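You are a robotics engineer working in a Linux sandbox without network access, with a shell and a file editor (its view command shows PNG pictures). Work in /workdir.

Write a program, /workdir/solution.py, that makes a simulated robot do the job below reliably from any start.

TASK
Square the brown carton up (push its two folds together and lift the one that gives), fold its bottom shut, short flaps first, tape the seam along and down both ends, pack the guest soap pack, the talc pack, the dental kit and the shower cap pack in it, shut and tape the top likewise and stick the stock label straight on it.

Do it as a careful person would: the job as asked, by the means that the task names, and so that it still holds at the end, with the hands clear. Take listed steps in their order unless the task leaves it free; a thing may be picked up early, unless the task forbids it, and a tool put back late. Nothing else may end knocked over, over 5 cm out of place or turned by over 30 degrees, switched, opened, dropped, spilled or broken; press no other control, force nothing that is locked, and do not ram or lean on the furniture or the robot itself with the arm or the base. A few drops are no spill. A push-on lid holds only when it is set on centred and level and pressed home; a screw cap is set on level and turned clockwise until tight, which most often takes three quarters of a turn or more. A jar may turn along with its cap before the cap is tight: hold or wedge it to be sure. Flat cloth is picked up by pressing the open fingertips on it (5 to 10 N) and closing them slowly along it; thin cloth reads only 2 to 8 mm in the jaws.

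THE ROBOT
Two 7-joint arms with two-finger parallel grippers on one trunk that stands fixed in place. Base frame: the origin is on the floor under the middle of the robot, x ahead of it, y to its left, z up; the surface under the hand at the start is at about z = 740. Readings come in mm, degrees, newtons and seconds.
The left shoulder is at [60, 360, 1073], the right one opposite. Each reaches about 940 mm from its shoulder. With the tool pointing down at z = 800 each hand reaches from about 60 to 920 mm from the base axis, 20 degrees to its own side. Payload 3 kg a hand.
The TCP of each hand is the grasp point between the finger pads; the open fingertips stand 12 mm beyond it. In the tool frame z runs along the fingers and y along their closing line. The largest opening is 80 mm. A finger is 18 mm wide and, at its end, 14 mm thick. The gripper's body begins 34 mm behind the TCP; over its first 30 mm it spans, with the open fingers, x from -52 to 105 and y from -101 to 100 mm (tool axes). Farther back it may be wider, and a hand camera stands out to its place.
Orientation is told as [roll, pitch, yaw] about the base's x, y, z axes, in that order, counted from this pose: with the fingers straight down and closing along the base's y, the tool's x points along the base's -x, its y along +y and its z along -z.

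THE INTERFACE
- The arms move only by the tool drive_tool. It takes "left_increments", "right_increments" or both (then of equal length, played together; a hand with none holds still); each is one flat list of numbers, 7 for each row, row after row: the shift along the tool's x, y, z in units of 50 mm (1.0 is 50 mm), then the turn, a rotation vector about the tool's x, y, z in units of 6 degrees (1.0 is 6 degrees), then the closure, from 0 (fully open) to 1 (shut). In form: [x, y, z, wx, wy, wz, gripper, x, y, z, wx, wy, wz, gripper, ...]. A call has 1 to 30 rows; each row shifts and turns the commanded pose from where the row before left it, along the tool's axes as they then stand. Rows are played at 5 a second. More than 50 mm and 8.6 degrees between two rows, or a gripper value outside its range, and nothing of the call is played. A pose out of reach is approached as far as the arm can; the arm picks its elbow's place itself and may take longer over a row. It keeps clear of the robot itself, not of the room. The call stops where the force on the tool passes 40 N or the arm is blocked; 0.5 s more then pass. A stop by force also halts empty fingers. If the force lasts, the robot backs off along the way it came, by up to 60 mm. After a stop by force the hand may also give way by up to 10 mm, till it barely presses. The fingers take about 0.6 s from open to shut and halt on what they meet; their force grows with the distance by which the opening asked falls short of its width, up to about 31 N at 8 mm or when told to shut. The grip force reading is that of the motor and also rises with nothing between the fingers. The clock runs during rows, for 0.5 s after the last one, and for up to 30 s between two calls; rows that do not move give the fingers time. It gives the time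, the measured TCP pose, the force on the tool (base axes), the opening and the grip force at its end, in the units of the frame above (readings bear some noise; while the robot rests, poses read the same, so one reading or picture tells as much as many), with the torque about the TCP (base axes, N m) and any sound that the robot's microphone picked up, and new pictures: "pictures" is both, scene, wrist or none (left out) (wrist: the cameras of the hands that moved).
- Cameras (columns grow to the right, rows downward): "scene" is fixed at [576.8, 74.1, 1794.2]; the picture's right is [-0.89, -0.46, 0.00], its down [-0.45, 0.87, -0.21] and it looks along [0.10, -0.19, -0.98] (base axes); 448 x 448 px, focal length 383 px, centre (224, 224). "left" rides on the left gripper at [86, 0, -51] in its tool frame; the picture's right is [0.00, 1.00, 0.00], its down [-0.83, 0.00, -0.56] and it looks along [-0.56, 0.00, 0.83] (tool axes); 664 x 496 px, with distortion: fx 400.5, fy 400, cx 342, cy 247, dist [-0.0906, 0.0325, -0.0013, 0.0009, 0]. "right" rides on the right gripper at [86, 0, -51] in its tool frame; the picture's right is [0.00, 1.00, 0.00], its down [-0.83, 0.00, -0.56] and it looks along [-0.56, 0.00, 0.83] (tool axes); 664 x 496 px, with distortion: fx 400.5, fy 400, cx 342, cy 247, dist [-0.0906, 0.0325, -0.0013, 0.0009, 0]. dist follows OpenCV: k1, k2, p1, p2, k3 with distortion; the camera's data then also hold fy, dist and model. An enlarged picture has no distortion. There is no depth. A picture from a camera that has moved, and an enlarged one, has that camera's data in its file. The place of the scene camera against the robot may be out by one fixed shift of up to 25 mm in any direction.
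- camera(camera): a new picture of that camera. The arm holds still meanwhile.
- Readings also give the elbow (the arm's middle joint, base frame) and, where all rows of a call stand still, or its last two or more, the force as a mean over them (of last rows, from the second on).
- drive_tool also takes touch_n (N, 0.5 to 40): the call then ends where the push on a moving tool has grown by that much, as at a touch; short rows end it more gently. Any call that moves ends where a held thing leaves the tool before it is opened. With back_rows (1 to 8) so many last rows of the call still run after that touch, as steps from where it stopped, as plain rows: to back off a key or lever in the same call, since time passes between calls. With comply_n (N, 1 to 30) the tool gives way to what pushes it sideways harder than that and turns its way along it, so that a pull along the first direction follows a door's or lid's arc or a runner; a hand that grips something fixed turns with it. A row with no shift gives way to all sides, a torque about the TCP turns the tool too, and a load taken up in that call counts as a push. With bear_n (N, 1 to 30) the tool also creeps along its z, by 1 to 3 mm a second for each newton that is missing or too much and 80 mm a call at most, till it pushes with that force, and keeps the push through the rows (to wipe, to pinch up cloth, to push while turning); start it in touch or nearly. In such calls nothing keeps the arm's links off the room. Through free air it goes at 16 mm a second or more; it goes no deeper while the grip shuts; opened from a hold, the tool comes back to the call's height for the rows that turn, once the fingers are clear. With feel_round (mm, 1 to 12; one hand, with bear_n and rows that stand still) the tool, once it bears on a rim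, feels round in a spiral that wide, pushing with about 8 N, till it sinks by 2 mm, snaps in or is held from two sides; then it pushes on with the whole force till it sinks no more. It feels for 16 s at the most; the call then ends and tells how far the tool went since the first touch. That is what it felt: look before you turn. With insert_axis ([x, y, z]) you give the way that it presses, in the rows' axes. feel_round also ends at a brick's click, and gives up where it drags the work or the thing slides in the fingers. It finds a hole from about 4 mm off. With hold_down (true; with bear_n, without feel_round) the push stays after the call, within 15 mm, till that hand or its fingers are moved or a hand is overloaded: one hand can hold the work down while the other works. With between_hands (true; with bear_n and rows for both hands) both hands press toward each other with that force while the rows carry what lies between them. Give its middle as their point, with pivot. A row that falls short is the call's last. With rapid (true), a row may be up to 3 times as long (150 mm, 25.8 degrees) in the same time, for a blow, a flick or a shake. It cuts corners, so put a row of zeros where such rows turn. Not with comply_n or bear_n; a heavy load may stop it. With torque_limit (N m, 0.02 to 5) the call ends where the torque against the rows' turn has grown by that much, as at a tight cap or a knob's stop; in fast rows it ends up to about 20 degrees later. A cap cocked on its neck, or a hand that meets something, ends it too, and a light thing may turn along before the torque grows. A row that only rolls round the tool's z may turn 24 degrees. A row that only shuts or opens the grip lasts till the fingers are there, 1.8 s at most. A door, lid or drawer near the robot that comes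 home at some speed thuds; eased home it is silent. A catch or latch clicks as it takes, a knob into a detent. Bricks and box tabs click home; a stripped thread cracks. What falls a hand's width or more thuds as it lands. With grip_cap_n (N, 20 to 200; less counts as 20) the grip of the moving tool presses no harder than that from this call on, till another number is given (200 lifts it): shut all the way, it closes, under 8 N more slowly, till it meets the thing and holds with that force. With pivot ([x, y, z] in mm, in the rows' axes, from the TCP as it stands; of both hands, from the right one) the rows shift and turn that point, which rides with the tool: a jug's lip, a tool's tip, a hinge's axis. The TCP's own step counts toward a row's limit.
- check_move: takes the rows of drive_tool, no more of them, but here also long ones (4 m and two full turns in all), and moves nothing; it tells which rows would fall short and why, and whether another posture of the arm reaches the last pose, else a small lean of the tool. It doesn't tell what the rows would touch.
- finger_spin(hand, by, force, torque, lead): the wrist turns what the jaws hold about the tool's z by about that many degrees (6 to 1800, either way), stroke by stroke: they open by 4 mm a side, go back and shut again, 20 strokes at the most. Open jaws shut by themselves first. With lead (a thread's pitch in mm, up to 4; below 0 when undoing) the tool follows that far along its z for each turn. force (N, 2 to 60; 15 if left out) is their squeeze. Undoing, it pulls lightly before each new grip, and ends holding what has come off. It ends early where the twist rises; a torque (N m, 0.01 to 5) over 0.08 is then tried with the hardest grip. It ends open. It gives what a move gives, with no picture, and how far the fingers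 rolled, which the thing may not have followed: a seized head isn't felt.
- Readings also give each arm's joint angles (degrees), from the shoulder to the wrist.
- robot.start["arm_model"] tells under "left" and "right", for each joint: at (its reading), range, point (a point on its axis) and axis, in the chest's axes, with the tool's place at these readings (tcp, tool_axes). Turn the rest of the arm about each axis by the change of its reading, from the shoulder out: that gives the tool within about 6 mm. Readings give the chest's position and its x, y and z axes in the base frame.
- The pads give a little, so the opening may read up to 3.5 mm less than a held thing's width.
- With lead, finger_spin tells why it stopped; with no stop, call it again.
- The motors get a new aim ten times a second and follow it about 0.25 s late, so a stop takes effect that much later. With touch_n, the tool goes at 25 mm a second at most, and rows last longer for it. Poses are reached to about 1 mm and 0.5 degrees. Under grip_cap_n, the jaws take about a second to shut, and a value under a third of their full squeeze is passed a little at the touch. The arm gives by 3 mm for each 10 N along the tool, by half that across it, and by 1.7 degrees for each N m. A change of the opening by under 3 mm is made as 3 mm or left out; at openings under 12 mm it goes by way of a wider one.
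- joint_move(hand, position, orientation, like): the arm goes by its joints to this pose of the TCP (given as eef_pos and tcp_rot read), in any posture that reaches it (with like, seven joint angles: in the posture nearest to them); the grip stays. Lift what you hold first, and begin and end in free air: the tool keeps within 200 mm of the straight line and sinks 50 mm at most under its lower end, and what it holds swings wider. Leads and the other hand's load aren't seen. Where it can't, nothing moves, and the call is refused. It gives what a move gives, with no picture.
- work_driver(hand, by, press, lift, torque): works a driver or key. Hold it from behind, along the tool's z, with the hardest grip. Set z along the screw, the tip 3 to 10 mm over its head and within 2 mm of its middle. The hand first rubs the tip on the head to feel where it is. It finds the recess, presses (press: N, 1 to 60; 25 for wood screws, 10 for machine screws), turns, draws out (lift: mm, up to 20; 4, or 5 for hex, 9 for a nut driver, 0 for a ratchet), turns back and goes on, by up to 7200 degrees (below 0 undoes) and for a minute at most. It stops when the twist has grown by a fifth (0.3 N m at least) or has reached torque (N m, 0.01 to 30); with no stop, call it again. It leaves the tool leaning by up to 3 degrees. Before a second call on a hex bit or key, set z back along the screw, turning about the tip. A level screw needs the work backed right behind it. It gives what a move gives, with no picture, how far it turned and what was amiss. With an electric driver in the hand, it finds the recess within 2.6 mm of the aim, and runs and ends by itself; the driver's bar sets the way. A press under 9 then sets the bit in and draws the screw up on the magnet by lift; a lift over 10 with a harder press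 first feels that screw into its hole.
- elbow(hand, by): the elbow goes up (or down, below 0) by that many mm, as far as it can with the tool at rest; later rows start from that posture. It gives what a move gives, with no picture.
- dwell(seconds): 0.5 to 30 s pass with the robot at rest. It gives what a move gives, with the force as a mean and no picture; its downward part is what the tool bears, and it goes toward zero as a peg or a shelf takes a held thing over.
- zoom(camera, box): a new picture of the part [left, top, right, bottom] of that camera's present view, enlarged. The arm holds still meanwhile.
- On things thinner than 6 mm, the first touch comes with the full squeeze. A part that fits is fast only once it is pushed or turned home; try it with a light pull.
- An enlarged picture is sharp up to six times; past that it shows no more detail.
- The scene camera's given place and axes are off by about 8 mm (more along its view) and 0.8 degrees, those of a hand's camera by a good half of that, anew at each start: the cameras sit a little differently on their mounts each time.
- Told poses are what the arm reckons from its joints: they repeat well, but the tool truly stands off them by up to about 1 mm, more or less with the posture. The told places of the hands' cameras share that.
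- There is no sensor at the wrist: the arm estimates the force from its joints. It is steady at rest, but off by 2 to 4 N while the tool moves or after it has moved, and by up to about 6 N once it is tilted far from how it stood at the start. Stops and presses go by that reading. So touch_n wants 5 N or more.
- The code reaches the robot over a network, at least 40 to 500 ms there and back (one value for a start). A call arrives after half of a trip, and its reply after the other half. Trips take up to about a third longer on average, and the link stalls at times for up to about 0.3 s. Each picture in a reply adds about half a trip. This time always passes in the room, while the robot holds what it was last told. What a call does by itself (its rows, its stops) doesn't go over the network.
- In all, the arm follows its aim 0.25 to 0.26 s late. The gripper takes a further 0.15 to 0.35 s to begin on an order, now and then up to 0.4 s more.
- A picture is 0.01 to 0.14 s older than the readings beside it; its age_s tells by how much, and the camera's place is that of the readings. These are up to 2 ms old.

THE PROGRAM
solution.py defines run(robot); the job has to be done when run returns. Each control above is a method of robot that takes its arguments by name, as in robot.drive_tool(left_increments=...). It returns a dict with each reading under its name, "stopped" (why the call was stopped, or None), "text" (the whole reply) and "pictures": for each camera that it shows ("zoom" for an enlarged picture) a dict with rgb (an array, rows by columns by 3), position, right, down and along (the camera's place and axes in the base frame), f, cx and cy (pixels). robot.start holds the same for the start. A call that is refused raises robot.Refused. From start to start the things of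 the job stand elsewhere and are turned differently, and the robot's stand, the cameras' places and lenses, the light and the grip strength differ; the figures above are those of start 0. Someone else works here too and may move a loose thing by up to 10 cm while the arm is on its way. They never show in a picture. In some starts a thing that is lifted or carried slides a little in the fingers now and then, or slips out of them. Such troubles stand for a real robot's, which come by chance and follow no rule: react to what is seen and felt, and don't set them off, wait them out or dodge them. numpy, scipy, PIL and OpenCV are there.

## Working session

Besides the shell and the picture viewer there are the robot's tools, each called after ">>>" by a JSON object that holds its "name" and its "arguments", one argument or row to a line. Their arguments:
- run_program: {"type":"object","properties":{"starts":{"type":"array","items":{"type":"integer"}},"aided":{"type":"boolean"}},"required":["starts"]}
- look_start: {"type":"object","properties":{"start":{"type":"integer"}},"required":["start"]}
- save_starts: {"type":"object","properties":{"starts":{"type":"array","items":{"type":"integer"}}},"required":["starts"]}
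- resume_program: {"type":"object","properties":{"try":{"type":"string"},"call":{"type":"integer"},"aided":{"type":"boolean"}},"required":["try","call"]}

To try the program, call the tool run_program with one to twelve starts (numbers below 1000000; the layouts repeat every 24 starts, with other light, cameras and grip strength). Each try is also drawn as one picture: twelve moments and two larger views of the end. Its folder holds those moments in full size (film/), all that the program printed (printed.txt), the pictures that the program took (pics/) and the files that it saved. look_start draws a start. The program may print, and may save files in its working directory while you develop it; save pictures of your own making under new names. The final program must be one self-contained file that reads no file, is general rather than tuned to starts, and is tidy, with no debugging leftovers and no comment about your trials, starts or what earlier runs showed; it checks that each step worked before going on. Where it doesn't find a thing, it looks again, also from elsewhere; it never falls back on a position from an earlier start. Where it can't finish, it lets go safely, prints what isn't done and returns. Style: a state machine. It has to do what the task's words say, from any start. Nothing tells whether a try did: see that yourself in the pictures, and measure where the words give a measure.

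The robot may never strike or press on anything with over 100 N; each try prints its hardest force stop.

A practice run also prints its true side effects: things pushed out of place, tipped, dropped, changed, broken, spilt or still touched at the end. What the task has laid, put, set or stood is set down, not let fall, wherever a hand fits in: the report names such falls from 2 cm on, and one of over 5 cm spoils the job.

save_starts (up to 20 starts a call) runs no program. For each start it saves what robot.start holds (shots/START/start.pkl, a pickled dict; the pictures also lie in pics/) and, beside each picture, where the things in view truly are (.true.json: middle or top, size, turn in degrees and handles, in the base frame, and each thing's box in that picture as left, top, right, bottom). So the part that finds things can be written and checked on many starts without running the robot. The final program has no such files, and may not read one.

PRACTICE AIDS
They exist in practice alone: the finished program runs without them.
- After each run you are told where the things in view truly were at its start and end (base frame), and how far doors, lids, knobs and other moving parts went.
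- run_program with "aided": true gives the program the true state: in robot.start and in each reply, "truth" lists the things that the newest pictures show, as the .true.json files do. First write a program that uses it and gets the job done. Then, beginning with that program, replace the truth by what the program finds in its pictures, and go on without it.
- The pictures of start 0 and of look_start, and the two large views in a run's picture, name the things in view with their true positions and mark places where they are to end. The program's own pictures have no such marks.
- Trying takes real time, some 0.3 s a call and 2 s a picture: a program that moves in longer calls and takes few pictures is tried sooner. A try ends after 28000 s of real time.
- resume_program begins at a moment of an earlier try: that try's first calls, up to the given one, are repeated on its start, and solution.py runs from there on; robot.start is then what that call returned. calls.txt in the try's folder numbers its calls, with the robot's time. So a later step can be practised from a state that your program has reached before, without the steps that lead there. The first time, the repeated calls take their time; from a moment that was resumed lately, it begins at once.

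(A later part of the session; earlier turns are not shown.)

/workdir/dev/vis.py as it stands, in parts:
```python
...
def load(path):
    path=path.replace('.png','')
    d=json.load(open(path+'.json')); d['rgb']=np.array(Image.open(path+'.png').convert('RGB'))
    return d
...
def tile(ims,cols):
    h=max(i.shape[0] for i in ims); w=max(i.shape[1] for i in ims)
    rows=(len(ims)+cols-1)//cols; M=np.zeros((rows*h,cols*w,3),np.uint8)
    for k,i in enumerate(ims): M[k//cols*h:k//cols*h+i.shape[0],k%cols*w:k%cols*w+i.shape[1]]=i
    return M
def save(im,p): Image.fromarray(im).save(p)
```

>>> {"name": "run_program", "arguments": {
  "starts": [0,1,2,3,4,5,6,7,8,9,10,11],
  "aided": true
}}

```text
start 0: the program ran to its end; ended at 5 s after 6 calls; force stops 0; side effects: none; picture: runs/049_start0/film.png
truly, at the start (base frame, mm): brown carton middle [736.0, -215.0, 742.0], turned -87.0 degrees; guest soap pack middle [600.0, 36.0, 756.0], turned -112.0 degrees; brown carton inside top [692.0, -217.0, 818.0], turned -87.0 degrees; talc pack middle [702.0, 232.0, 757.0], turned 49.0 degrees; dental kit middle [717.0, -20.0, 754.0], turned -122.0 degrees; shower cap pack middle [586.0, 151.0, 754.0], turned 29.0 degrees; stock label middle [843.0, 124.0, 815.0], turned -56.0 degrees; brown carton left bottom flap middle [649.0, -185.0, 748.0], turned to 0.0 degrees (shut 90.0, open 0.0); brown carton front bottom flap middle [647.0, -220.0, 742.0], turned to 0.0 degrees (shut 90.0, open 0.0); brown carton back bottom flap middle [656.0, -370.0, 751.0], turned to 0.0 degrees (shut 90.0, open 0.0); brown carton left wall middle [734.0, -180.0, 748.0], turned to 2.0 degrees (shut 90.0, open 0.0); brown carton right bottom flap middle [662.0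, -404.0, 744.0], turned to -0.0 degrees (shut 90.0, open 0.0); brown carton back wall middle [745.0, -364.0, 751.0], turned to 178.0 degrees (shut 90.0, open 0.0); label feeder middle [865.0, 139.0, 777.0], turned -56.0 degrees; brown carton left top flap middle [819.0, -175.0, 748.0], turned to 0.0 degrees (shut 90.0, open 0.0); brown carton front top flap middle [825.0, -209.0, 742.0], turned to 0.0 degrees (shut 90.0, open 0.0)
truly, at the end (base frame, mm): brown carton middle [736.0, -215.0, 742.0], turned -87.0 degrees; guest soap pack middle [600.0, 36.0, 756.0], turned -112.0 degrees; brown carton inside top [692.0, -217.0, 818.0], turned -87.0 degrees; talc pack middle [702.0, 232.0, 757.0], turned 49.0 degrees; dental kit middle [717.0, -20.0, 754.0], turned -122.0 degrees; shower cap pack middle [586.0, 151.0, 754.0], turned 29.0 degrees; stock label middle [843.0, 124.0, 815.0], turned -56.0 degrees; brown carton back bottom flap middle [656.0, -370.0, 751.0], turned to 0.0 degrees (shut 90.0, open 0.0)
truly, parts that move: brown carton left bottom flap turns from 90 (shut) to 0 (open) degrees: 0 at the start, 0 to 0 on the way, 0 at the end; brown carton front bottom flap turns from 90 (shut) to 0 (open) degrees: 0 at the start, 0 to 0 on the way, 0 at the end; brown carton back bottom flap turns from 90 (shut) to 0 (open) degrees: 0 at the start, 0 to 0 on the way, 0 at the end; brown carton left wall turns from 90 (shut) to 0 (open) degrees: 2 at the start, 2 to 2 on the way, 2 at the end; brown carton right bottom flap turns from 90 (shut) to 0 (open) degrees: -0 at the start, -0 to -0 on the way, -0 at the end; brown carton back wall turns from 90 (shut) to 0 (open) degrees: 178 at the start, 178 to 178 on the way, 178 at the end; brown carton left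 top flap turns from 90 (shut) to 0 (open) degrees: 0 at the start, 0 to 0 on the way, 0 at the end; brown carton front top flap turns from 90 (shut) to 0 (open) degrees: 0 at the start, 0 to 0 on the way, 0 at the end

start 1: the program ran to its end; ended at 5 s after 6 calls; force stops 0; side effects: none; picture: runs/049_start1/film.png
truly, at the start (base frame, mm): brown carton middle [696.0, -190.0, 742.0], turned -93.0 degrees; guest soap pack middle [490.0, 92.0, 756.0], turned 52.0 degrees; brown carton inside top [651.0, -188.0, 818.0], turned -93.0 degrees; talc pack middle [725.0, 215.0, 757.0], turned 79.0 degrees; dental kit middle [612.0, -33.0, 754.0], turned -179.0 degrees; shower cap pack middle [544.0, 216.0, 754.0], turned -146.0 degrees; stock label middle [745.0, 50.0, 815.0], turned -90.0 degrees; brown carton front bottom flap middle [607.0, -186.0, 742.0], turned to 0.0 degrees (shut 90.0, open 0.0); brown carton back bottom flap middle [600.0, -336.0, 751.0], turned to 0.0 degrees (shut 90.0, open 0.0); brown carton left bottom flap middle [613.0, -151.0, 748.0], turned to 0.0 degrees (shut 90.0, open 0.0); brown carton right bottom flap middle [602.0, -371.0, 744.0], turned to -0.0 degrees (shut 90.0, open 0.0); brown carton back wall middle [689.0, -340.0, 751.0], turned to 178.0 degrees (shut 90.0, open 0.0); brown carton left wall middle [697.0, -155.0, 748.0], turned to 2.0 degrees (shut 90.0, open 0.0); label feeder middle [771.0, 50.0, 777.0], turned -90.0 degrees; brown carton left top flap middle [782.0, -159.0, 748.0], turned to 0.0 degrees (shut 90.0, open 0.0); brown carton front top flap middle [784.0, -194.0, 742.0], turned to 0.0 degrees (shut 90.0, open 0.0)
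truly, at the end (base frame, mm): brown carton middle [696.0, -190.0, 742.0], turned -93.0 degrees; guest soap pack middle [490.0, 92.0, 756.0], turned 52.0 degrees; brown carton inside top [651.0, -188.0, 818.0], turned -93.0 degrees; talc pack middle [725.0, 215.0, 757.0], turned 79.0 degrees; dental kit middle [612.0, -33.0, 754.0], turned -179.0 degrees; shower cap pack middle [544.0, 216.0, 754.0], turned -146.0 degrees; stock label middle [745.0, 50.0, 815.0], turned -90.0 degrees; blue tape gun middle [634.0, -586.0, 769.0], turned 10.0 degrees; brown carton left bottom flap middle [613.0, -151.0, 748.0], turned to 0.0 degrees (shut 90.0, open 0.0); brown carton right bottom flap middle [602.0, -371.0, 744.0], turned to -0.0 degrees (shut 90.0, open 0.0); brown carton back bottom flap middle [600.0, -336.0, 751.0], turned to 0.0 degrees (shut 90.0, open 0.0); brown carton front bottom flap middle [607.0, -186.0, 742.0], turned to 0.0 degrees (shut 90.0, open 0.0)
truly, parts that move: brown carton front bottom flap turns from 90 (shut) to 0 (open) degrees: 0 at the start, 0 to 0 on the way, 0 at the end; brown carton back bottom flap turns from 90 (shut) to 0 (open) degrees: 0 at the start, 0 to 0 on the way, 0 at the end; brown carton left bottom flap turns from 90 (shut) to 0 (open) degrees: 0 at the start, 0 to 0 on the way, 0 at the end; brown carton right bottom flap turns from 90 (shut) to 0 (open) degrees: -0 at the start, -0 to -0 on the way, -0 at the end; brown carton back wall turns from 90 (shut) to 0 (open) degrees: 178 at the start, 178 to 178 on the way, 178 at the end; brown carton left wall turns from 90 (shut) to 0 (open) degrees: 2 at the start, 2 to 2 on the way, 2 at the end; brown carton left top flap turns from 90 (shut) to 0 (open) degrees: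 0 at the start, 0 to 0 on the way, 0 at the end; brown carton front top flap turns from 90 (shut) to 0 (open) degrees: 0 at the start, 0 to 0 on the way, 0 at the end

start 2: the program ran to its end; ended at 5 s after 6 calls; force stops 0; side effects: none; picture: runs/049_start2/film.png
truly, at the start (base frame, mm): brown carton middle [545.0, -319.0, 742.0], turned -92.0 degrees; guest soap pack middle [515.0, -61.0, 756.0], turned 32.0 degrees; brown carton inside top [501.0, -318.0, 818.0], turned -92.0 degrees; talc pack middle [500.0, 142.0, 757.0], turned 104.0 degrees; dental kit middle [645.0, -127.0, 754.0], turned 42.0 degrees; shower cap pack middle [588.0, 38.0, 754.0], turned 99.0 degrees; stock label middle [776.0, -69.0, 815.0], turned -74.0 degrees; brown carton back bottom flap middle [452.0, -466.0, 751.0], turned to 0.0 degrees (shut 90.0, open 0.0); brown carton back wall middle [541.0, -469.0, 751.0], turned to 178.0 degrees (shut 90.0, open 0.0); brown carton front bottom flap middle [456.0, -316.0, 742.0], turned to 0.0 degrees (shut 90.0, open 0.0); brown carton left bottom flap middle [461.0, -281.0, 748.0], turned to 0.0 degrees (shut 90.0, open 0.0); brown carton back top flap middle [629.0, -472.0, 751.0], turned to 0.0 degrees (shut 90.0, open 0.0); brown carton left wall middle [546.0, -284.0, 748.0], turned to 2.0 degrees (shut 90.0, open 0.0); brown carton front top flap middle [634.0, -322.0, 742.0], turned to 0.0 degrees (shut 90.0, open 0.0); brown carton left top flap middle [631.0, -287.0, 748.0], turned to 0.0 degrees (shut 90.0, open 0.0); label feeder middle [801.0, -62.0, 777.0], turned -74.0 degrees
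truly, at the end (base frame, mm): brown carton middle [545.0, -319.0, 742.0], turned -92.0 degrees; guest soap pack middle [515.0, -61.0, 756.0], turned 32.0 degrees; brown carton inside top [501.0, -318.0, 818.0], turned -92.0 degrees; talc pack middle [500.0, 142.0, 757.0], turned 104.0 degrees; dental kit middle [645.0, -127.0, 754.0], turned 42.0 degrees; shower cap pack middle [588.0, 38.0, 754.0], turned 99.0 degrees; stock label middle [776.0, -69.0, 815.0], turned -74.0 degrees; brown carton back bottom flap middle [452.0, -466.0, 751.0], turned to 0.0 degrees (shut 90.0, open 0.0); brown carton back wall middle [541.0, -469.0, 751.0], turned to 178.0 degrees (shut 90.0, open 0.0); brown carton back top flap middle [629.0, -472.0, 751.0], turned to 0.0 degrees (shut 90.0, open 0.0); brown carton front bottom flap middle [456.0, -316.0, 742.0], turned to 0.0 degrees (shut 90.0, open 0.0)
truly, parts that move: brown carton back bottom flap turns from 90 (shut) to 0 (open) degrees: 0 at the start, 0 to 0 on the way, 0 at the end; brown carton back wall turns from 90 (shut) to 0 (open) degrees: 178 at the start, 178 to 178 on the way, 178 at the end; brown carton front bottom flap turns from 90 (shut) to 0 (open) degrees: 0 at the start, 0 to 0 on the way, 0 at the end; brown carton left bottom flap turns from 90 (shut) to 0 (open) degrees: 0 at the start, 0 to 0 on the way, 0 at the end; brown carton back top flap turns from 90 (shut) to 0 (open) degrees: 0 at the start, 0 to 0 on the way, 0 at the end; brown carton left wall turns from 90 (shut) to 0 (open) degrees: 2 at the start, 2 to 2 on the way, 2 at the end; brown carton front top flap turns from 90 (shut) to 0 (open) degrees: 0 at the start, 0 to 0 on the way, 0 at the end; brown carton left top flap turns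 from 90 (shut) to 0 (open) degrees: 0 at the start, 0 to 0 on the way, 0 at the end

start 3: the program ran to its end; ended at 8 s after 6 calls; force stops 0; side effects: none; picture: runs/049_start3/film.png
truly, at the start (base frame, mm): brown carton middle [648.0, -176.0, 742.0], turned -56.0 degrees; guest soap pack middle [745.0, 182.0, 756.0], turned -166.0 degrees; brown carton inside top [611.0, -201.0, 818.0], turned -56.0 degrees; talc pack middle [808.0, 293.0, 757.0], turned -146.0 degrees; dental kit middle [602.0, 67.0, 754.0], turned -31.0 degrees; shower cap pack middle [612.0, 180.0, 754.0], turned 70.0 degrees; stock label middle [856.0, 104.0, 815.0], turned -93.0 degrees; brown carton left bottom flap middle [558.0, -195.0, 748.0], turned to 0.0 degrees (shut 90.0, open 0.0); brown carton front bottom flap middle [575.0, -226.0, 742.0], turned to 0.0 degrees (shut 90.0, open 0.0); brown carton left wall middle [628.0, -147.0, 748.0], turned to 2.0 degrees (shut 90.0, open 0.0); brown carton back bottom flap middle [659.0, -350.0, 751.0], turned to 0.0 degrees (shut 90.0, open 0.0); brown carton left top flap middle [699.0, -99.0, 748.0], turned to 0.0 degrees (shut 90.0, open 0.0); brown carton front top flap middle [722.0, -126.0, 742.0], turned to 0.0 degrees (shut 90.0, open 0.0); brown carton back wall middle [733.0, -300.0, 751.0], turned to 178.0 degrees (shut 90.0, open 0.0); label feeder middle [882.0, 103.0, 777.0], turned -93.0 degrees; brown carton back top flap middle [806.0, -250.0, 751.0], turned to 0.0 degrees (shut 90.0, open 0.0)
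truly, at the end (base frame, mm): brown carton middle [648.0, -176.0, 742.0], turned -56.0 degrees; guest soap pack middle [745.0, 182.0, 756.0], turned -166.0 degrees; brown carton inside top [611.0, -201.0, 818.0], turned -56.0 degrees; talc pack middle [808.0, 293.0, 757.0], turned -146.0 degrees; dental kit middle [602.0, 67.0, 754.0], turned -31.0 degrees; shower cap pack middle [612.0, 180.0, 754.0], turned 70.0 degrees; stock label middle [856.0, 104.0, 815.0], turned -93.0 degrees; brown carton left wall middle [628.0, -147.0, 748.0], turned to 2.0 degrees (shut 90.0, open 0.0); brown carton left bottom flap middle [558.0, -195.0, 748.0], turned to 0.0 degrees (shut 90.0, open 0.0)
truly, parts that move: brown carton left bottom flap turns from 90 (shut) to 0 (open) degrees: 0 at the start, 0 to 0 on the way, 0 at the end; brown carton front bottom flap turns from 90 (shut) to 0 (open) degrees: 0 at the start, 0 to 0 on the way, 0 at the end; brown carton left wall turns from 90 (shut) to 0 (open) degrees: 2 at the start, 2 to 2 on the way, 2 at the end; brown carton back bottom flap turns from 90 (shut) to 0 (open) degrees: 0 at the start, 0 to 0 on the way, 0 at the end; brown carton left top flap turns from 90 (shut) to 0 (open) degrees: 0 at the start, 0 to 0 on the way, 0 at the end; brown carton front top flap turns from 90 (shut) to 0 (open) degrees: 0 at the start, 0 to 0 on the way, 0 at the end; brown carton back wall turns from 90 (shut) to 0 (open) degrees: 178 at the start, 178 to 178 on the way, 178 at the end; brown carton back top flap turns from 90 (shut) to 0 (open) degrees: 0 at the start, 0 to 0 on the way, 0 at the end

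start 4: the program ran to its end; ended at 7 s after 6 calls; force stops 0; side effects: none; picture: runs/049_start4/film.png
truly, at the start (base frame, mm): brown carton middle [510.0, -219.0, 742.0], turned -82.0 degrees; guest soap pack middle [460.0, -29.0, 756.0], turned 89.0 degrees; brown carton inside top [466.0, -226.0, 818.0], turned -82.0 degrees; talc pack middle [662.0, 80.0, 757.0], turned 75.0 degrees; dental kit middle [489.0, 94.0, 754.0], turned -167.0 degrees; shower cap pack middle [530.0, 218.0, 754.0], turned -41.0 degrees; stock label middle [719.0, -51.0, 815.0], turned -127.0 degrees; brown carton back wall middle [531.0, -368.0, 751.0], turned to 178.0 degrees (shut 90.0, open 0.0); brown carton back bottom flap middle [443.0, -380.0, 751.0], turned to 0.0 degrees (shut 90.0, open 0.0); brown carton front bottom flap middle [422.0, -232.0, 742.0], turned to 0.0 degrees (shut 90.0, open 0.0); brown carton back top flap middle [619.0, -355.0, 751.0], turned to 0.0 degrees (shut 90.0, open 0.0); brown carton left wall middle [505.0, -185.0, 748.0], turned to 2.0 degrees (shut 90.0, open 0.0); brown carton left bottom flap middle [421.0, -197.0, 748.0], turned to 0.0 degrees (shut 90.0, open 0.0); brown carton front top flap middle [598.0, -207.0, 742.0], turned to 0.0 degrees (shut 90.0, open 0.0); brown carton left top flap middle [589.0, -173.0, 748.0], turned to 0.0 degrees (shut 90.0, open 0.0); blue tape gun middle [590.0, -583.0, 769.0], turned 3.0 degrees
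truly, at the end (base frame, mm): brown carton middle [510.0, -219.0, 742.0], turned -82.0 degrees; guest soap pack middle [460.0, -29.0, 756.0], turned 89.0 degrees; brown carton inside top [466.0, -226.0, 818.0], turned -82.0 degrees; talc pack middle [662.0, 80.0, 757.0], turned 75.0 degrees; dental kit middle [489.0, 94.0, 754.0], turned -167.0 degrees; shower cap pack middle [530.0, 218.0, 754.0], turned -41.0 degrees; stock label middle [719.0, -51.0, 815.0], turned -127.0 degrees; blue tape gun middle [590.0, -583.0, 769.0], turned 3.0 degrees; brown carton back bottom flap middle [443.0, -380.0, 751.0], turned to 0.0 degrees (shut 90.0, open 0.0); brown carton back wall middle [531.0, -368.0, 751.0], turned to 178.0 degrees (shut 90.0, open 0.0); brown carton left wall middle [505.0, -185.0, 748.0], turned to 2.0 degrees (shut 90.0, open 0.0); brown carton left top flap middle [589.0, -173.0, 748.0], turned to 0.0 degrees (shut 90.0, open 0.0); brown carton left bottom flap middle [421.0, -197.0, 748.0], turned to 0.0 degrees (shut 90.0, open 0.0); brown carton back top flap middle [619.0, -355.0, 751.0], turned to 0.0 degrees (shut 90.0, open 0.0); label feeder middle [740.0, -67.0, 777.0], turned -127.0 degrees
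truly, parts that move: brown carton back wall turns from 90 (shut) to 0 (open) degrees: 178 at the start, 178 to 178 on the way, 178 at the end; brown carton back bottom flap turns from 90 (shut) to 0 (open) degrees: 0 at the start, 0 to 0 on the way, 0 at the end; brown carton front bottom flap turns from 90 (shut) to 0 (open) degrees: 0 at the start, 0 to 0 on the way, 0 at the end; brown carton back top flap turns from 90 (shut) to 0 (open) degrees: 0 at the start, 0 to 0 on the way, 0 at the end; brown carton left wall turns from 90 (shut) to 0 (open) degrees: 2 at the start, 2 to 2 on the way, 2 at the end; brown carton left bottom flap turns from 90 (shut) to 0 (open) degrees: 0 at the start, 0 to 0 on the way, 0 at the end; brown carton front top flap turns from 90 (shut) to 0 (open) degrees: 0 at the start, 0 to 0 on the way, 0 at the end; brown carton left top flap turns from 90 (shut) to 0 (open) degrees: 0 at the start, 0 to 0 on the way, 0 at the end

start 5: the program ran to its end; ended at 5 s after 6 calls; force stops 0; side effects: none; picture: runs/049_start5/film.png
truly, at the start (base frame, mm): brown carton middle [690.0, -199.0, 742.0], turned -75.0 degrees; guest soap pack middle [602.0, -15.0, 756.0], turned -75.0 degrees; brown carton inside top [647.0, -211.0, 818.0], turned -75.0 degrees; talc pack middle [665.0, 276.0, 757.0], turned 142.0 degrees; dental kit middle [676.0, 85.0, 754.0], turned -8.0 degrees; shower cap pack middle [560.0, 112.0, 754.0], turned 180.0 degrees; stock label middle [839.0, 35.0, 815.0], turned -67.0 degrees; brown carton front bottom flap middle [604.0, -222.0, 742.0], turned to 0.0 degrees (shut 90.0, open 0.0); brown carton left bottom flap middle [599.0, -187.0, 748.0], turned to 0.0 degrees (shut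 90.0, open 0.0); brown carton back bottom flap middle [642.0, -367.0, 751.0], turned to 0.0 degrees (shut 90.0, open 0.0); brown carton left wall middle [681.0, -165.0, 748.0], turned to 2.0 degrees (shut 90.0, open 0.0); brown carton back wall middle [728.0, -344.0, 751.0], turned to 178.0 degrees (shut 90.0, open 0.0); brown carton left top flap middle [764.0, -144.0, 748.0], turned to 0.0 degrees (shut 90.0, open 0.0); brown carton front top flap middle [776.0, -177.0, 742.0], turned to 0.0 degrees (shut 90.0, open 0.0); brown carton back top flap middle [814.0, -322.0, 751.0], turned to 0.0 degrees (shut 90.0, open 0.0); label feeder middle [862.0, 45.0, 777.0], turned -67.0 degrees
truly, at the end (base frame, mm): brown carton middle [690.0, -199.0, 742.0], turned -75.0 degrees; guest soap pack middle [602.0, -15.0, 756.0], turned -75.0 degrees; brown carton inside top [647.0, -211.0, 818.0], turned -75.0 degrees; talc pack middle [665.0, 276.0, 757.0], turned 142.0 degrees; dental kit middle [676.0, 85.0, 754.0], turned -8.0 degrees; shower cap pack middle [560.0, 112.0, 754.0], turned 180.0 degrees; stock label middle [839.0, 35.0, 815.0], turned -67.0 degrees; blue tape gun middle [673.0, -612.0, 769.0], turned -2.0 degrees; brown carton back bottom flap middle [642.0, -367.0, 751.0], turned to 0.0 degrees (shut 90.0, open 0.0); brown carton left bottom flap middle [599.0, -187.0, 748.0], turned to 0.0 degrees (shut 90.0, open 0.0)
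truly, parts that move: brown carton front bottom flap turns from 90 (shut) to 0 (open) degrees: 0 at the start, 0 to 0 on the way, 0 at the end; brown carton left bottom flap turns from 90 (shut) to 0 (open) degrees: 0 at the start, 0 to 0 on the way, 0 at the end; brown carton back bottom flap turns from 90 (shut) to 0 (open) degrees: 0 at the start, 0 to 0 on the way, 0 at the end; brown carton left wall turns from 90 (shut) to 0 (open) degrees: 2 at the start, 2 to 2 on the way, 2 at the end; brown carton back wall turns from 90 (shut) to 0 (open) degrees: 178 at the start, 178 to 178 on the way, 178 at the end; brown carton left top flap turns from 90 (shut) to 0 (open) degrees: 0 at the start, 0 to 0 on the way, 0 at the end; brown carton front top flap turns from 90 (shut) to 0 (open) degrees: 0 at the start, 0 to 0 on the way, 0 at the end; brown carton back top flap turns from 90 (shut) to 0 (open) degrees: 0 at the start, 0 to 0 on the way, 0 at the end

start 6: the program ran to its end; ended at 6 s after 6 calls; force stops 0; side effects: none; picture: runs/049_start6/film.png
truly, at the start (base frame, mm): brown carton middle [594.0, -94.0, 742.0], turned -78.0 degrees; guest soap pack middle [638.0, 109.0, 756.0], turned 29.0 degrees; brown carton inside top [551.0, -104.0, 818.0], turned -78.0 degrees; talc pack middle [518.0, 127.0, 757.0], turned -121.0 degrees; dental kit middle [556.0, 240.0, 754.0], turned -16.0 degrees; shower cap pack middle [693.0, 293.0, 754.0], turned 89.0 degrees; stock label middle [818.0, 93.0, 815.0], turned -61.0 degrees; brown carton back bottom flap middle [538.0, -259.0, 751.0], turned to 0.0 degrees (shut 90.0, open 0.0); brown carton back wall middle [625.0, -241.0, 751.0], turned to 178.0 degrees (shut 90.0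, open 0.0); brown carton front bottom flap middle [508.0, -113.0, 742.0], turned to 0.0 degrees (shut 90.0, open 0.0); brown carton left bottom flap middle [504.0, -78.0, 748.0], turned to 0.0 degrees (shut 90.0, open 0.0); brown carton left wall middle [587.0, -60.0, 748.0], turned to 2.0 degrees (shut 90.0, open 0.0); brown carton back top flap middle [712.0, -223.0, 751.0], turned to 0.0 degrees (shut 90.0, open 0.0); brown carton front top flap middle [681.0, -76.0, 742.0], turned to 0.0 degrees (shut 90.0, open 0.0); brown carton left top flap middle [670.0, -43.0, 748.0], turned to 0.0 degrees (shut 90.0, open 0.0); blue tape gun middle [701.0, -497.0, 769.0], turned 4.0 degrees
truly, at the end (base frame, mm): brown carton middle [594.0, -94.0, 742.0], turned -78.0 degrees; guest soap pack middle [638.0, 109.0, 756.0], turned 29.0 degrees; brown carton inside top [551.0, -104.0, 818.0], turned -78.0 degrees; talc pack middle [518.0, 127.0, 757.0], turned -121.0 degrees; dental kit middle [556.0, 240.0, 754.0], turned -16.0 degrees; shower cap pack middle [693.0, 293.0, 754.0], turned 89.0 degrees; stock label middle [818.0, 93.0, 815.0], turned -61.0 degrees; brown carton left bottom flap middle [504.0, -78.0, 748.0], turned to 0.0 degrees (shut 90.0, open 0.0); brown carton left wall middle [587.0, -60.0, 748.0], turned to 2.0 degrees (shut 90.0, open 0.0); brown carton front bottom flap middle [508.0, -113.0, 742.0], turned to 0.0 degrees (shut 90.0, open 0.0); brown carton left top flap middle [670.0, -43.0, 748.0], turned to 0.0 degrees (shut 90.0, open 0.0); blue tape gun middle [701.0, -497.0, 769.0], turned 4.0 degrees; brown carton front top flap middle [681.0, -76.0, 742.0], turned to 0.0 degrees (shut 90.0, open 0.0)
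truly, parts that move: brown carton back bottom flap turns from 90 (shut) to 0 (open) degrees: 0 at the start, 0 to 0 on the way, 0 at the end; brown carton back wall turns from 90 (shut) to 0 (open) degrees: 178 at the start, 178 to 178 on the way, 178 at the end; brown carton front bottom flap turns from 90 (shut) to 0 (open) degrees: 0 at the start, 0 to 0 on the way, 0 at the end; brown carton left bottom flap turns from 90 (shut) to 0 (open) degrees: 0 at the start, 0 to 0 on the way, 0 at the end; brown carton left wall turns from 90 (shut) to 0 (open) degrees: 2 at the start, 2 to 2 on the way, 2 at the end; brown carton back top flap turns from 90 (shut) to 0 (open) degrees: 0 at the start, 0 to 0 on the way, 0 at the end; brown carton front top flap turns from 90 (shut) to 0 (open) degrees: 0 at the start, 0 to 0 on the way, 0 at the end; brown carton left top flap turns from 90 (shut) to 0 (open) degrees: 0 at the start, 0 to 0 on the way, 0 at the end

start 7: the program ran to its end; ended at 5 s after 6 calls; force stops 0; side effects: none; picture: runs/049_start7/film.png
truly, at the start (base frame, mm): brown carton middle [720.0, -225.0, 742.0], turned -90.0 degrees; guest soap pack middle [597.0, 54.0, 756.0], turned 110.0 degrees; brown carton inside top [675.0, -225.0, 818.0], turned -90.0 degrees; talc pack middle [730.0, 175.0, 757.0], turned 174.0 degrees; dental kit middle [731.0, -37.0, 754.0], turned 31.0 degrees; shower cap pack middle [564.0, 163.0, 754.0], turned -40.0 degrees; stock label middle [845.0, 0.0, 815.0], turned -90.0 degrees; brown carton left bottom flap middle [635.0, -190.0, 748.0], turned to 0.0 degrees (shut 90.0, open 0.0); brown carton front bottom flap middle [631.0, -225.0, 742.0], turned to 0.0 degrees (shut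 90.0, open 0.0); brown carton back bottom flap middle [631.0, -375.0, 751.0], turned to 0.0 degrees (shut 90.0, open 0.0); brown carton left wall middle [720.0, -190.0, 748.0], turned to 2.0 degrees (shut 90.0, open 0.0); brown carton right bottom flap middle [635.0, -410.0, 744.0], turned to -0.0 degrees (shut 90.0, open 0.0); brown carton back wall middle [720.0, -375.0, 751.0], turned to 178.0 degrees (shut 90.0, open 0.0); label feeder middle [871.0, 0.0, 777.0], turned -90.0 degrees; brown carton left top flap middle [805.0, -190.0, 748.0], turned to 0.0 degrees (shut 90.0, open 0.0); brown carton front top flap middle [809.0, -225.0, 742.0], turned to 0.0 degrees (shut 90.0, open 0.0)
truly, at the end (base frame, mm): brown carton middle [720.0, -225.0, 742.0], turned -90.0 degrees; guest soap pack middle [597.0, 54.0, 756.0], turned 110.0 degrees; brown carton inside top [675.0, -225.0, 818.0], turned -90.0 degrees; talc pack middle [730.0, 175.0, 757.0], turned 174.0 degrees; dental kit middle [731.0, -37.0, 754.0], turned 31.0 degrees; shower cap pack middle [564.0, 163.0, 754.0], turned -40.0 degrees; stock label middle [845.0, 0.0, 815.0], turned -90.0 degrees; brown carton back bottom flap middle [631.0, -375.0, 751.0], turned to 0.0 degrees (shut 90.0, open 0.0)
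truly, parts that move: brown carton left bottom flap turns from 90 (shut) to 0 (open) degrees: 0 at the start, 0 to 0 on the way, 0 at the end; brown carton front bottom flap turns from 90 (shut) to 0 (open) degrees: 0 at the start, 0 to 0 on the way, 0 at the end; brown carton back bottom flap turns from 90 (shut) to 0 (open) degrees: 0 at the start, 0 to 0 on the way, 0 at the end; brown carton left wall turns from 90 (shut) to 0 (open) degrees: 2 at the start, 2 to 2 on the way, 2 at the end; brown carton right bottom flap turns from 90 (shut) to 0 (open) degrees: -0 at the start, -0 to -0 on the way, -0 at the end; brown carton back wall turns from 90 (shut) to 0 (open) degrees: 178 at the start, 178 to 178 on the way, 178 at the end; brown carton left top flap turns from 90 (shut) to 0 (open) degrees: 0 at the start, 0 to 0 on the way, 0 at the end; brown carton front top flap turns from 90 (shut) to 0 (open) degrees: 0 at the start, 0 to 0 on the way, 0 at the end

start 8: the program ran to its end; ended at 6 s after 6 calls; force stops 0; side effects: none; picture: runs/049_start8/film.png
truly, at the start (base frame, mm): brown carton middle [720.0, -225.0, 742.0], turned -90.0 degrees; guest soap pack middle [591.0, 10.0, 756.0], turned 14.0 degrees; brown carton inside top [675.0, -225.0, 818.0], turned -90.0 degrees; talc pack middle [849.0, 150.0, 757.0], turned -114.0 degrees; dental kit middle [690.0, 10.0, 754.0], turned -93.0 degrees; shower cap pack middle [732.0, 177.0, 754.0], turned 44.0 degrees; stock label middle [845.0, 0.0, 815.0], turned -90.0 degrees; brown carton left bottom flap middle [635.0, -190.0, 748.0], turned to 0.0 degrees (shut 90.0, open 0.0); brown carton front bottom flap middle [631.0, -225.0, 742.0], turned to 0.0 degrees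 (shut 90.0, open 0.0); brown carton back bottom flap middle [631.0, -375.0, 751.0], turned to 0.0 degrees (shut 90.0, open 0.0); brown carton left wall middle [720.0, -190.0, 748.0], turned to 2.0 degrees (shut 90.0, open 0.0); brown carton back wall middle [720.0, -375.0, 751.0], turned to 178.0 degrees (shut 90.0, open 0.0); brown carton left top flap middle [805.0, -190.0, 748.0], turned to 0.0 degrees (shut 90.0, open 0.0); brown carton front top flap middle [809.0, -225.0, 742.0], turned to 0.0 degrees (shut 90.0, open 0.0); brown carton back top flap middle [809.0, -375.0, 751.0], turned to 0.0 degrees (shut 90.0, open 0.0)
truly, at the end (base frame, mm): brown carton middle [720.0, -225.0, 742.0], turned -90.0 degrees; guest soap pack middle [591.0, 10.0, 756.0], turned 14.0 degrees; brown carton inside top [675.0, -225.0, 818.0], turned -90.0 degrees; talc pack middle [849.0, 150.0, 757.0], turned -114.0 degrees; dental kit middle [690.0, 10.0, 754.0], turned -93.0 degrees; shower cap pack middle [732.0, 177.0, 754.0], turned 44.0 degrees; stock label middle [845.0, 0.0, 815.0], turned -90.0 degrees; brown carton back bottom flap middle [631.0, -375.0, 751.0], turned to 0.0 degrees (shut 90.0, open 0.0)
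truly, parts that move: brown carton left bottom flap turns from 90 (shut) to 0 (open) degrees: 0 at the start, 0 to 0 on the way, 0 at the end; brown carton front bottom flap turns from 90 (shut) to 0 (open) degrees: 0 at the start, 0 to 0 on the way, 0 at the end; brown carton back bottom flap turns from 90 (shut) to 0 (open) degrees: 0 at the start, 0 to 0 on the way, 0 at the end; brown carton left wall turns from 90 (shut) to 0 (open) degrees: 2 at the start, 2 to 2 on the way, 2 at the end; brown carton back wall turns from 90 (shut) to 0 (open) degrees: 178 at the start, 178 to 178 on the way, 178 at the end; brown carton left top flap turns from 90 (shut) to 0 (open) degrees: 0 at the start, 0 to 0 on the way, 0 at the end; brown carton front top flap turns from 90 (shut) to 0 (open) degrees: 0 at the start, 0 to 0 on the way, 0 at the end; brown carton back top flap turns from 90 (shut) to 0 (open) degrees: 0 at the start, 0 to 0 on the way, 0 at the end

start 9: the program ran to its end; ended at 7 s after 6 calls; force stops 0; side effects: none; picture: runs/049_start9/film.png
truly, at the start (base frame, mm): brown carton middle [658.0, -192.0, 742.0], turned -72.0 degrees; guest soap pack middle [776.0, 188.0, 756.0], turned 74.0 degrees; brown carton inside top [616.0, -206.0, 818.0], turned -72.0 degrees; talc pack middle [631.0, 105.0, 757.0], turned -171.0 degrees; dental kit middle [675.0, 0.0, 754.0], turned 168.0 degrees; shower cap pack middle [671.0, 190.0, 754.0], turned 153.0 degrees; stock label middle [877.0, 26.0, 815.0], turned -94.0 degrees; brown carton left bottom flap middle [567.0, -184.0, 748.0], turned to 0.0 degrees (shut 90.0, open 0.0); brown carton front bottom flap middle [574.0, -219.0, 742.0], turned to 0.0 degrees (shut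 90.0, open 0.0); brown carton back bottom flap middle [619.0, -362.0, 751.0], turned to 0.0 degrees (shut 90.0, open 0.0); brown carton left wall middle [647.0, -159.0, 748.0], turned to 2.0 degrees (shut 90.0, open 0.0); brown carton right bottom flap middle [634.0, -394.0, 744.0], turned to -0.0 degrees (shut 90.0, open 0.0); brown carton back wall middle [704.0, -335.0, 751.0], turned to 178.0 degrees (shut 90.0, open 0.0); brown carton left top flap middle [728.0, -133.0, 748.0], turned to 0.0 degrees (shut 90.0, open 0.0); brown carton front top flap middle [743.0, -165.0, 742.0], turned to 0.0 degrees (shut 90.0, open 0.0); brown carton back top flap middle [788.0, -308.0, 751.0], turned to 0.0 degrees (shut 90.0, open 0.0)
truly, at the end (base frame, mm): brown carton middle [658.0, -192.0, 742.0], turned -72.0 degrees; guest soap pack middle [776.0, 188.0, 756.0], turned 74.0 degrees; brown carton inside top [616.0, -206.0, 818.0], turned -72.0 degrees; talc pack middle [631.0, 105.0, 757.0], turned -171.0 degrees; dental kit middle [675.0, 0.0, 754.0], turned 168.0 degrees; shower cap pack middle [671.0, 190.0, 754.0], turned 153.0 degrees; stock label middle [877.0, 26.0, 815.0], turned -94.0 degrees; brown carton left bottom flap middle [567.0, -184.0, 748.0], turned to 0.0 degrees (shut 90.0, open 0.0); brown carton back bottom flap middle [619.0, -362.0, 751.0], turned to 0.0 degrees (shut 90.0, open 0.0); brown carton right bottom flap middle [634.0, -394.0, 744.0], turned to -0.0 degrees (shut 90.0, open 0.0); brown carton left wall middle [647.0, -159.0, 748.0], turned to 2.0 degrees (shut 90.0, open 0.0)
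truly, parts that move: brown carton left bottom flap turns from 90 (shut) to 0 (open) degrees: 0 at the start, 0 to 0 on the way, 0 at the end; brown carton front bottom flap turns from 90 (shut) to 0 (open) degrees: 0 at the start, 0 to 0 on the way, 0 at the end; brown carton back bottom flap turns from 90 (shut) to 0 (open) degrees: 0 at the start, 0 to 0 on the way, 0 at the end; brown carton left wall turns from 90 (shut) to 0 (open) degrees: 2 at the start, 2 to 2 on the way, 2 at the end; brown carton right bottom flap turns from 90 (shut) to 0 (open) degrees: -0 at the start, -0 to -0 on the way, -0 at the end; brown carton back wall turns from 90 (shut) to 0 (open) degrees: 178 at the start, 178 to 178 on the way, 178 at the end; brown carton left top flap turns from 90 (shut) to 0 (open) degrees: 0 at the start, 0 to 0 on the way, 0 at the end; brown carton front top flap turns from 90 (shut) to 0 (open) degrees: 0 at the start, 0 to 0 on the way, 0 at the end

start 10: the program ran to its end; ended at 6 s after 6 calls; force stops 0; side effects: none; picture: runs/049_start10/film.png
truly, at the start (base frame, mm): brown carton middle [661.0, -234.0, 742.0], turned -55.0 degrees; guest soap pack middle [592.0, -32.0, 756.0], turned -85.0 degrees; brown carton inside top [625.0, -259.0, 818.0], turned -55.0 degrees; talc pack middle [775.0, 177.0, 757.0], turned -136.0 degrees; dental kit middle [729.0, -5.0, 754.0], turned -152.0 degrees; shower cap pack middle [671.0, 158.0, 754.0], turned 59.0 degrees; stock label middle [864.0, -8.0, 815.0], turned -92.0 degrees; brown carton left bottom flap middle [572.0, -254.0, 748.0], turned to 0.0 degrees (shut 90.0, open 0.0); brown carton front bottom flap middle [588.0, -285.0, 742.0], turned to 0.0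 degrees (shut 90.0, open 0.0); brown carton left wall middle [641.0, -205.0, 748.0], turned to 2.0 degrees (shut 90.0, open 0.0); brown carton back bottom flap middle [674.0, -408.0, 751.0], turned to 0.0 degrees (shut 90.0, open 0.0); label feeder middle [890.0, -9.0, 777.0], turned -92.0 degrees; brown carton left top flap middle [711.0, -157.0, 748.0], turned to 0.0 degrees (shut 90.0, open 0.0); brown carton back wall middle [747.0, -357.0, 751.0], turned to 178.0 degrees (shut 90.0, open 0.0); brown carton front top flap middle [734.0, -183.0, 742.0], turned to 0.0 degrees (shut 90.0, open 0.0)
truly, at the end (base frame, mm): brown carton middle [661.0, -234.0, 742.0], turned -55.0 degrees; guest soap pack middle [592.0, -32.0, 756.0], turned -85.0 degrees; brown carton inside top [625.0, -259.0, 818.0], turned -55.0 degrees; talc pack middle [775.0, 177.0, 757.0], turned -136.0 degrees; dental kit middle [729.0, -5.0, 754.0], turned -152.0 degrees; shower cap pack middle [671.0, 158.0, 754.0], turned 59.0 degrees; stock label middle [864.0, -8.0, 815.0], turned -92.0 degrees; brown carton back bottom flap middle [674.0, -408.0, 751.0], turned to 0.0 degrees (shut 90.0, open 0.0)
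truly, parts that move: brown carton left bottom flap turns from 90 (shut) to 0 (open) degrees: 0 at the start, 0 to 0 on the way, 0 at the end; brown carton front bottom flap turns from 90 (shut) to 0 (open) degrees: 0 at the start, 0 to 0 on the way, 0 at the end; brown carton left wall turns from 90 (shut) to 0 (open) degrees: 2 at the start, 2 to 2 on the way, 2 at the end; brown carton back bottom flap turns from 90 (shut) to 0 (open) degrees: 0 at the start, 0 to 0 on the way, 0 at the end; brown carton left top flap turns from 90 (shut) to 0 (open) degrees: 0 at the start, 0 to 0 on the way, 0 at the end; brown carton back wall turns from 90 (shut) to 0 (open) degrees: 178 at the start, 178 to 178 on the way, 178 at the end; brown carton front top flap turns from 90 (shut) to 0 (open) degrees: 0 at the start, 0 to 0 on the way, 0 at the end

start 11: the program ran to its end; ended at 6 s after 6 calls; force stops 0; side effects: none; picture: runs/049_start11/film.png
truly, at the start (base frame, mm): brown carton middle [670.0, -225.0, 742.0], turned -90.0 degrees; guest soap pack middle [571.0, -33.0, 756.0], turned -84.0 degrees; brown carton inside top [625.0, -225.0, 818.0], turned -90.0 degrees; talc pack middle [740.0, 181.0, 757.0], turned -57.0 degrees; dental kit middle [597.0, 138.0, 754.0], turned 81.0 degrees; shower cap pack middle [510.0, 119.0, 754.0], turned 9.0 degrees; stock label middle [795.0, 0.0, 815.0], turned -90.0 degrees; brown carton back bottom flap middle [581.0, -375.0, 751.0], turned to 0.0 degrees (shut 90.0, open 0.0); brown carton front bottom flap middle [581.0, -225.0, 742.0], turned to 0.0 degrees (shut 90.0, open 0.0); brown carton left bottom flap middle [585.0, -190.0, 748.0], turned to 0.0 degrees (shut 90.0, open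 0.0); brown carton back wall middle [670.0, -375.0, 751.0], turned to 178.0 degrees (shut 90.0, open 0.0); label feeder middle [821.0, 0.0, 777.0], turned -90.0 degrees; brown carton left wall middle [670.0, -190.0, 748.0], turned to 2.0 degrees (shut 90.0, open 0.0)
truly, at the end (base frame, mm): brown carton middle [670.0, -225.0, 742.0], turned -90.0 degrees; guest soap pack middle [571.0, -33.0, 756.0], turned -84.0 degrees; brown carton inside top [625.0, -225.0, 818.0], turned -90.0 degrees; talc pack middle [740.0, 181.0, 757.0], turned -57.0 degrees; dental kit middle [597.0, 138.0, 754.0], turned 81.0 degrees; shower cap pack middle [510.0, 119.0, 754.0], turned 9.0 degrees; stock label middle [795.0, 0.0, 815.0], turned -90.0 degrees; brown carton right bottom flap middle [585.0, -410.0, 744.0], turned to -0.0 degrees (shut 90.0, open 0.0); brown carton back bottom flap middle [581.0, -375.0, 751.0], turned to 0.0 degrees (shut 90.0, open 0.0); brown carton left bottom flap middle [585.0, -190.0, 748.0], turned to 0.0 degrees (shut 90.0, open 0.0); blue tape gun middle [684.0, -636.0, 769.0], turned 10.0 degrees; brown carton back wall middle [670.0, -375.0, 751.0], turned to 178.0 degrees (shut 90.0, open 0.0)
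truly, parts that move: brown carton back bottom flap turns from 90 (shut) to 0 (open) degrees: 0 at the start, 0 to 0 on the way, 0 at the end; brown carton front bottom flap turns from 90 (shut) to 0 (open) degrees: 0 at the start, 0 to 0 on the way, 0 at the end; brown carton left bottom flap turns from 90 (shut) to 0 (open) degrees: 0 at the start, 0 to 0 on the way, 0 at the end; brown carton back wall turns from 90 (shut) to 0 (open) degrees: 178 at the start, 178 to 178 on the way, 178 at the end; brown carton left wall turns from 90 (shut) to 0 (open) degrees: 2 at the start, 2 to 2 on the way, 2 at the end; brown carton right bottom flap turns from 90 (shut) to 0 (open) degrees: -0 at the start, -0 to -0 on the way, -0 at the end
```

```bash
cd /workdir/dev; ls ../runs/049_start0 ../runs/049_start0/*/ | head -40; cat > t_sv.py <<'E'
import sys,pickle,time,glob,os
exec(''.join(open(f).read() for f in sorted(glob.glob('/workdir/src/[a-c]_*.py'))))
from vis import tile, save
np.set_printoptions(precision=1,suppress=True,linewidth=200)
def survey(s):
    f=glob.glob(f'/workdir/runs/049_start{s}/**/survey.pkl',recursive=True)[0]
    return pickle.load(open(f,'rb'))
if __name__=='__main__':
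    ims=[]
    for s in (0,2,4,6,9,11):
        out,T=survey(s)
        ims+=[cv2.resize(out[k][1]['rgb'],None,fx=.5,fy=.5,interpolation=cv2.INTER_AREA) for k in (2,4,3,5)]
    save(tile(ims,4),'m1.png')
E
python3 t_sv.py
```

```text
../runs/049_start0:
calls.txt
film
film.png
pics
printed.txt
solution.py
survey.pkl

../runs/049_start0/film/:
00_0s.png
01_0s.png
02_0s.png
03_0s.png
04_0s.png
05_0s.png
06_5s.png
07_5s.png
08_5s.png
09_5s.png
10_5s.png
11_5s.png

../runs/049_start0/pics/:
000_left.json
000_left.png
000_right.json
000_right.png
000_scene.json
000_scene.png
002_left.json
002_left.png
003_right.json
003_right.png
005_left.json
005_left.png
006_right.json
006_right.png
```

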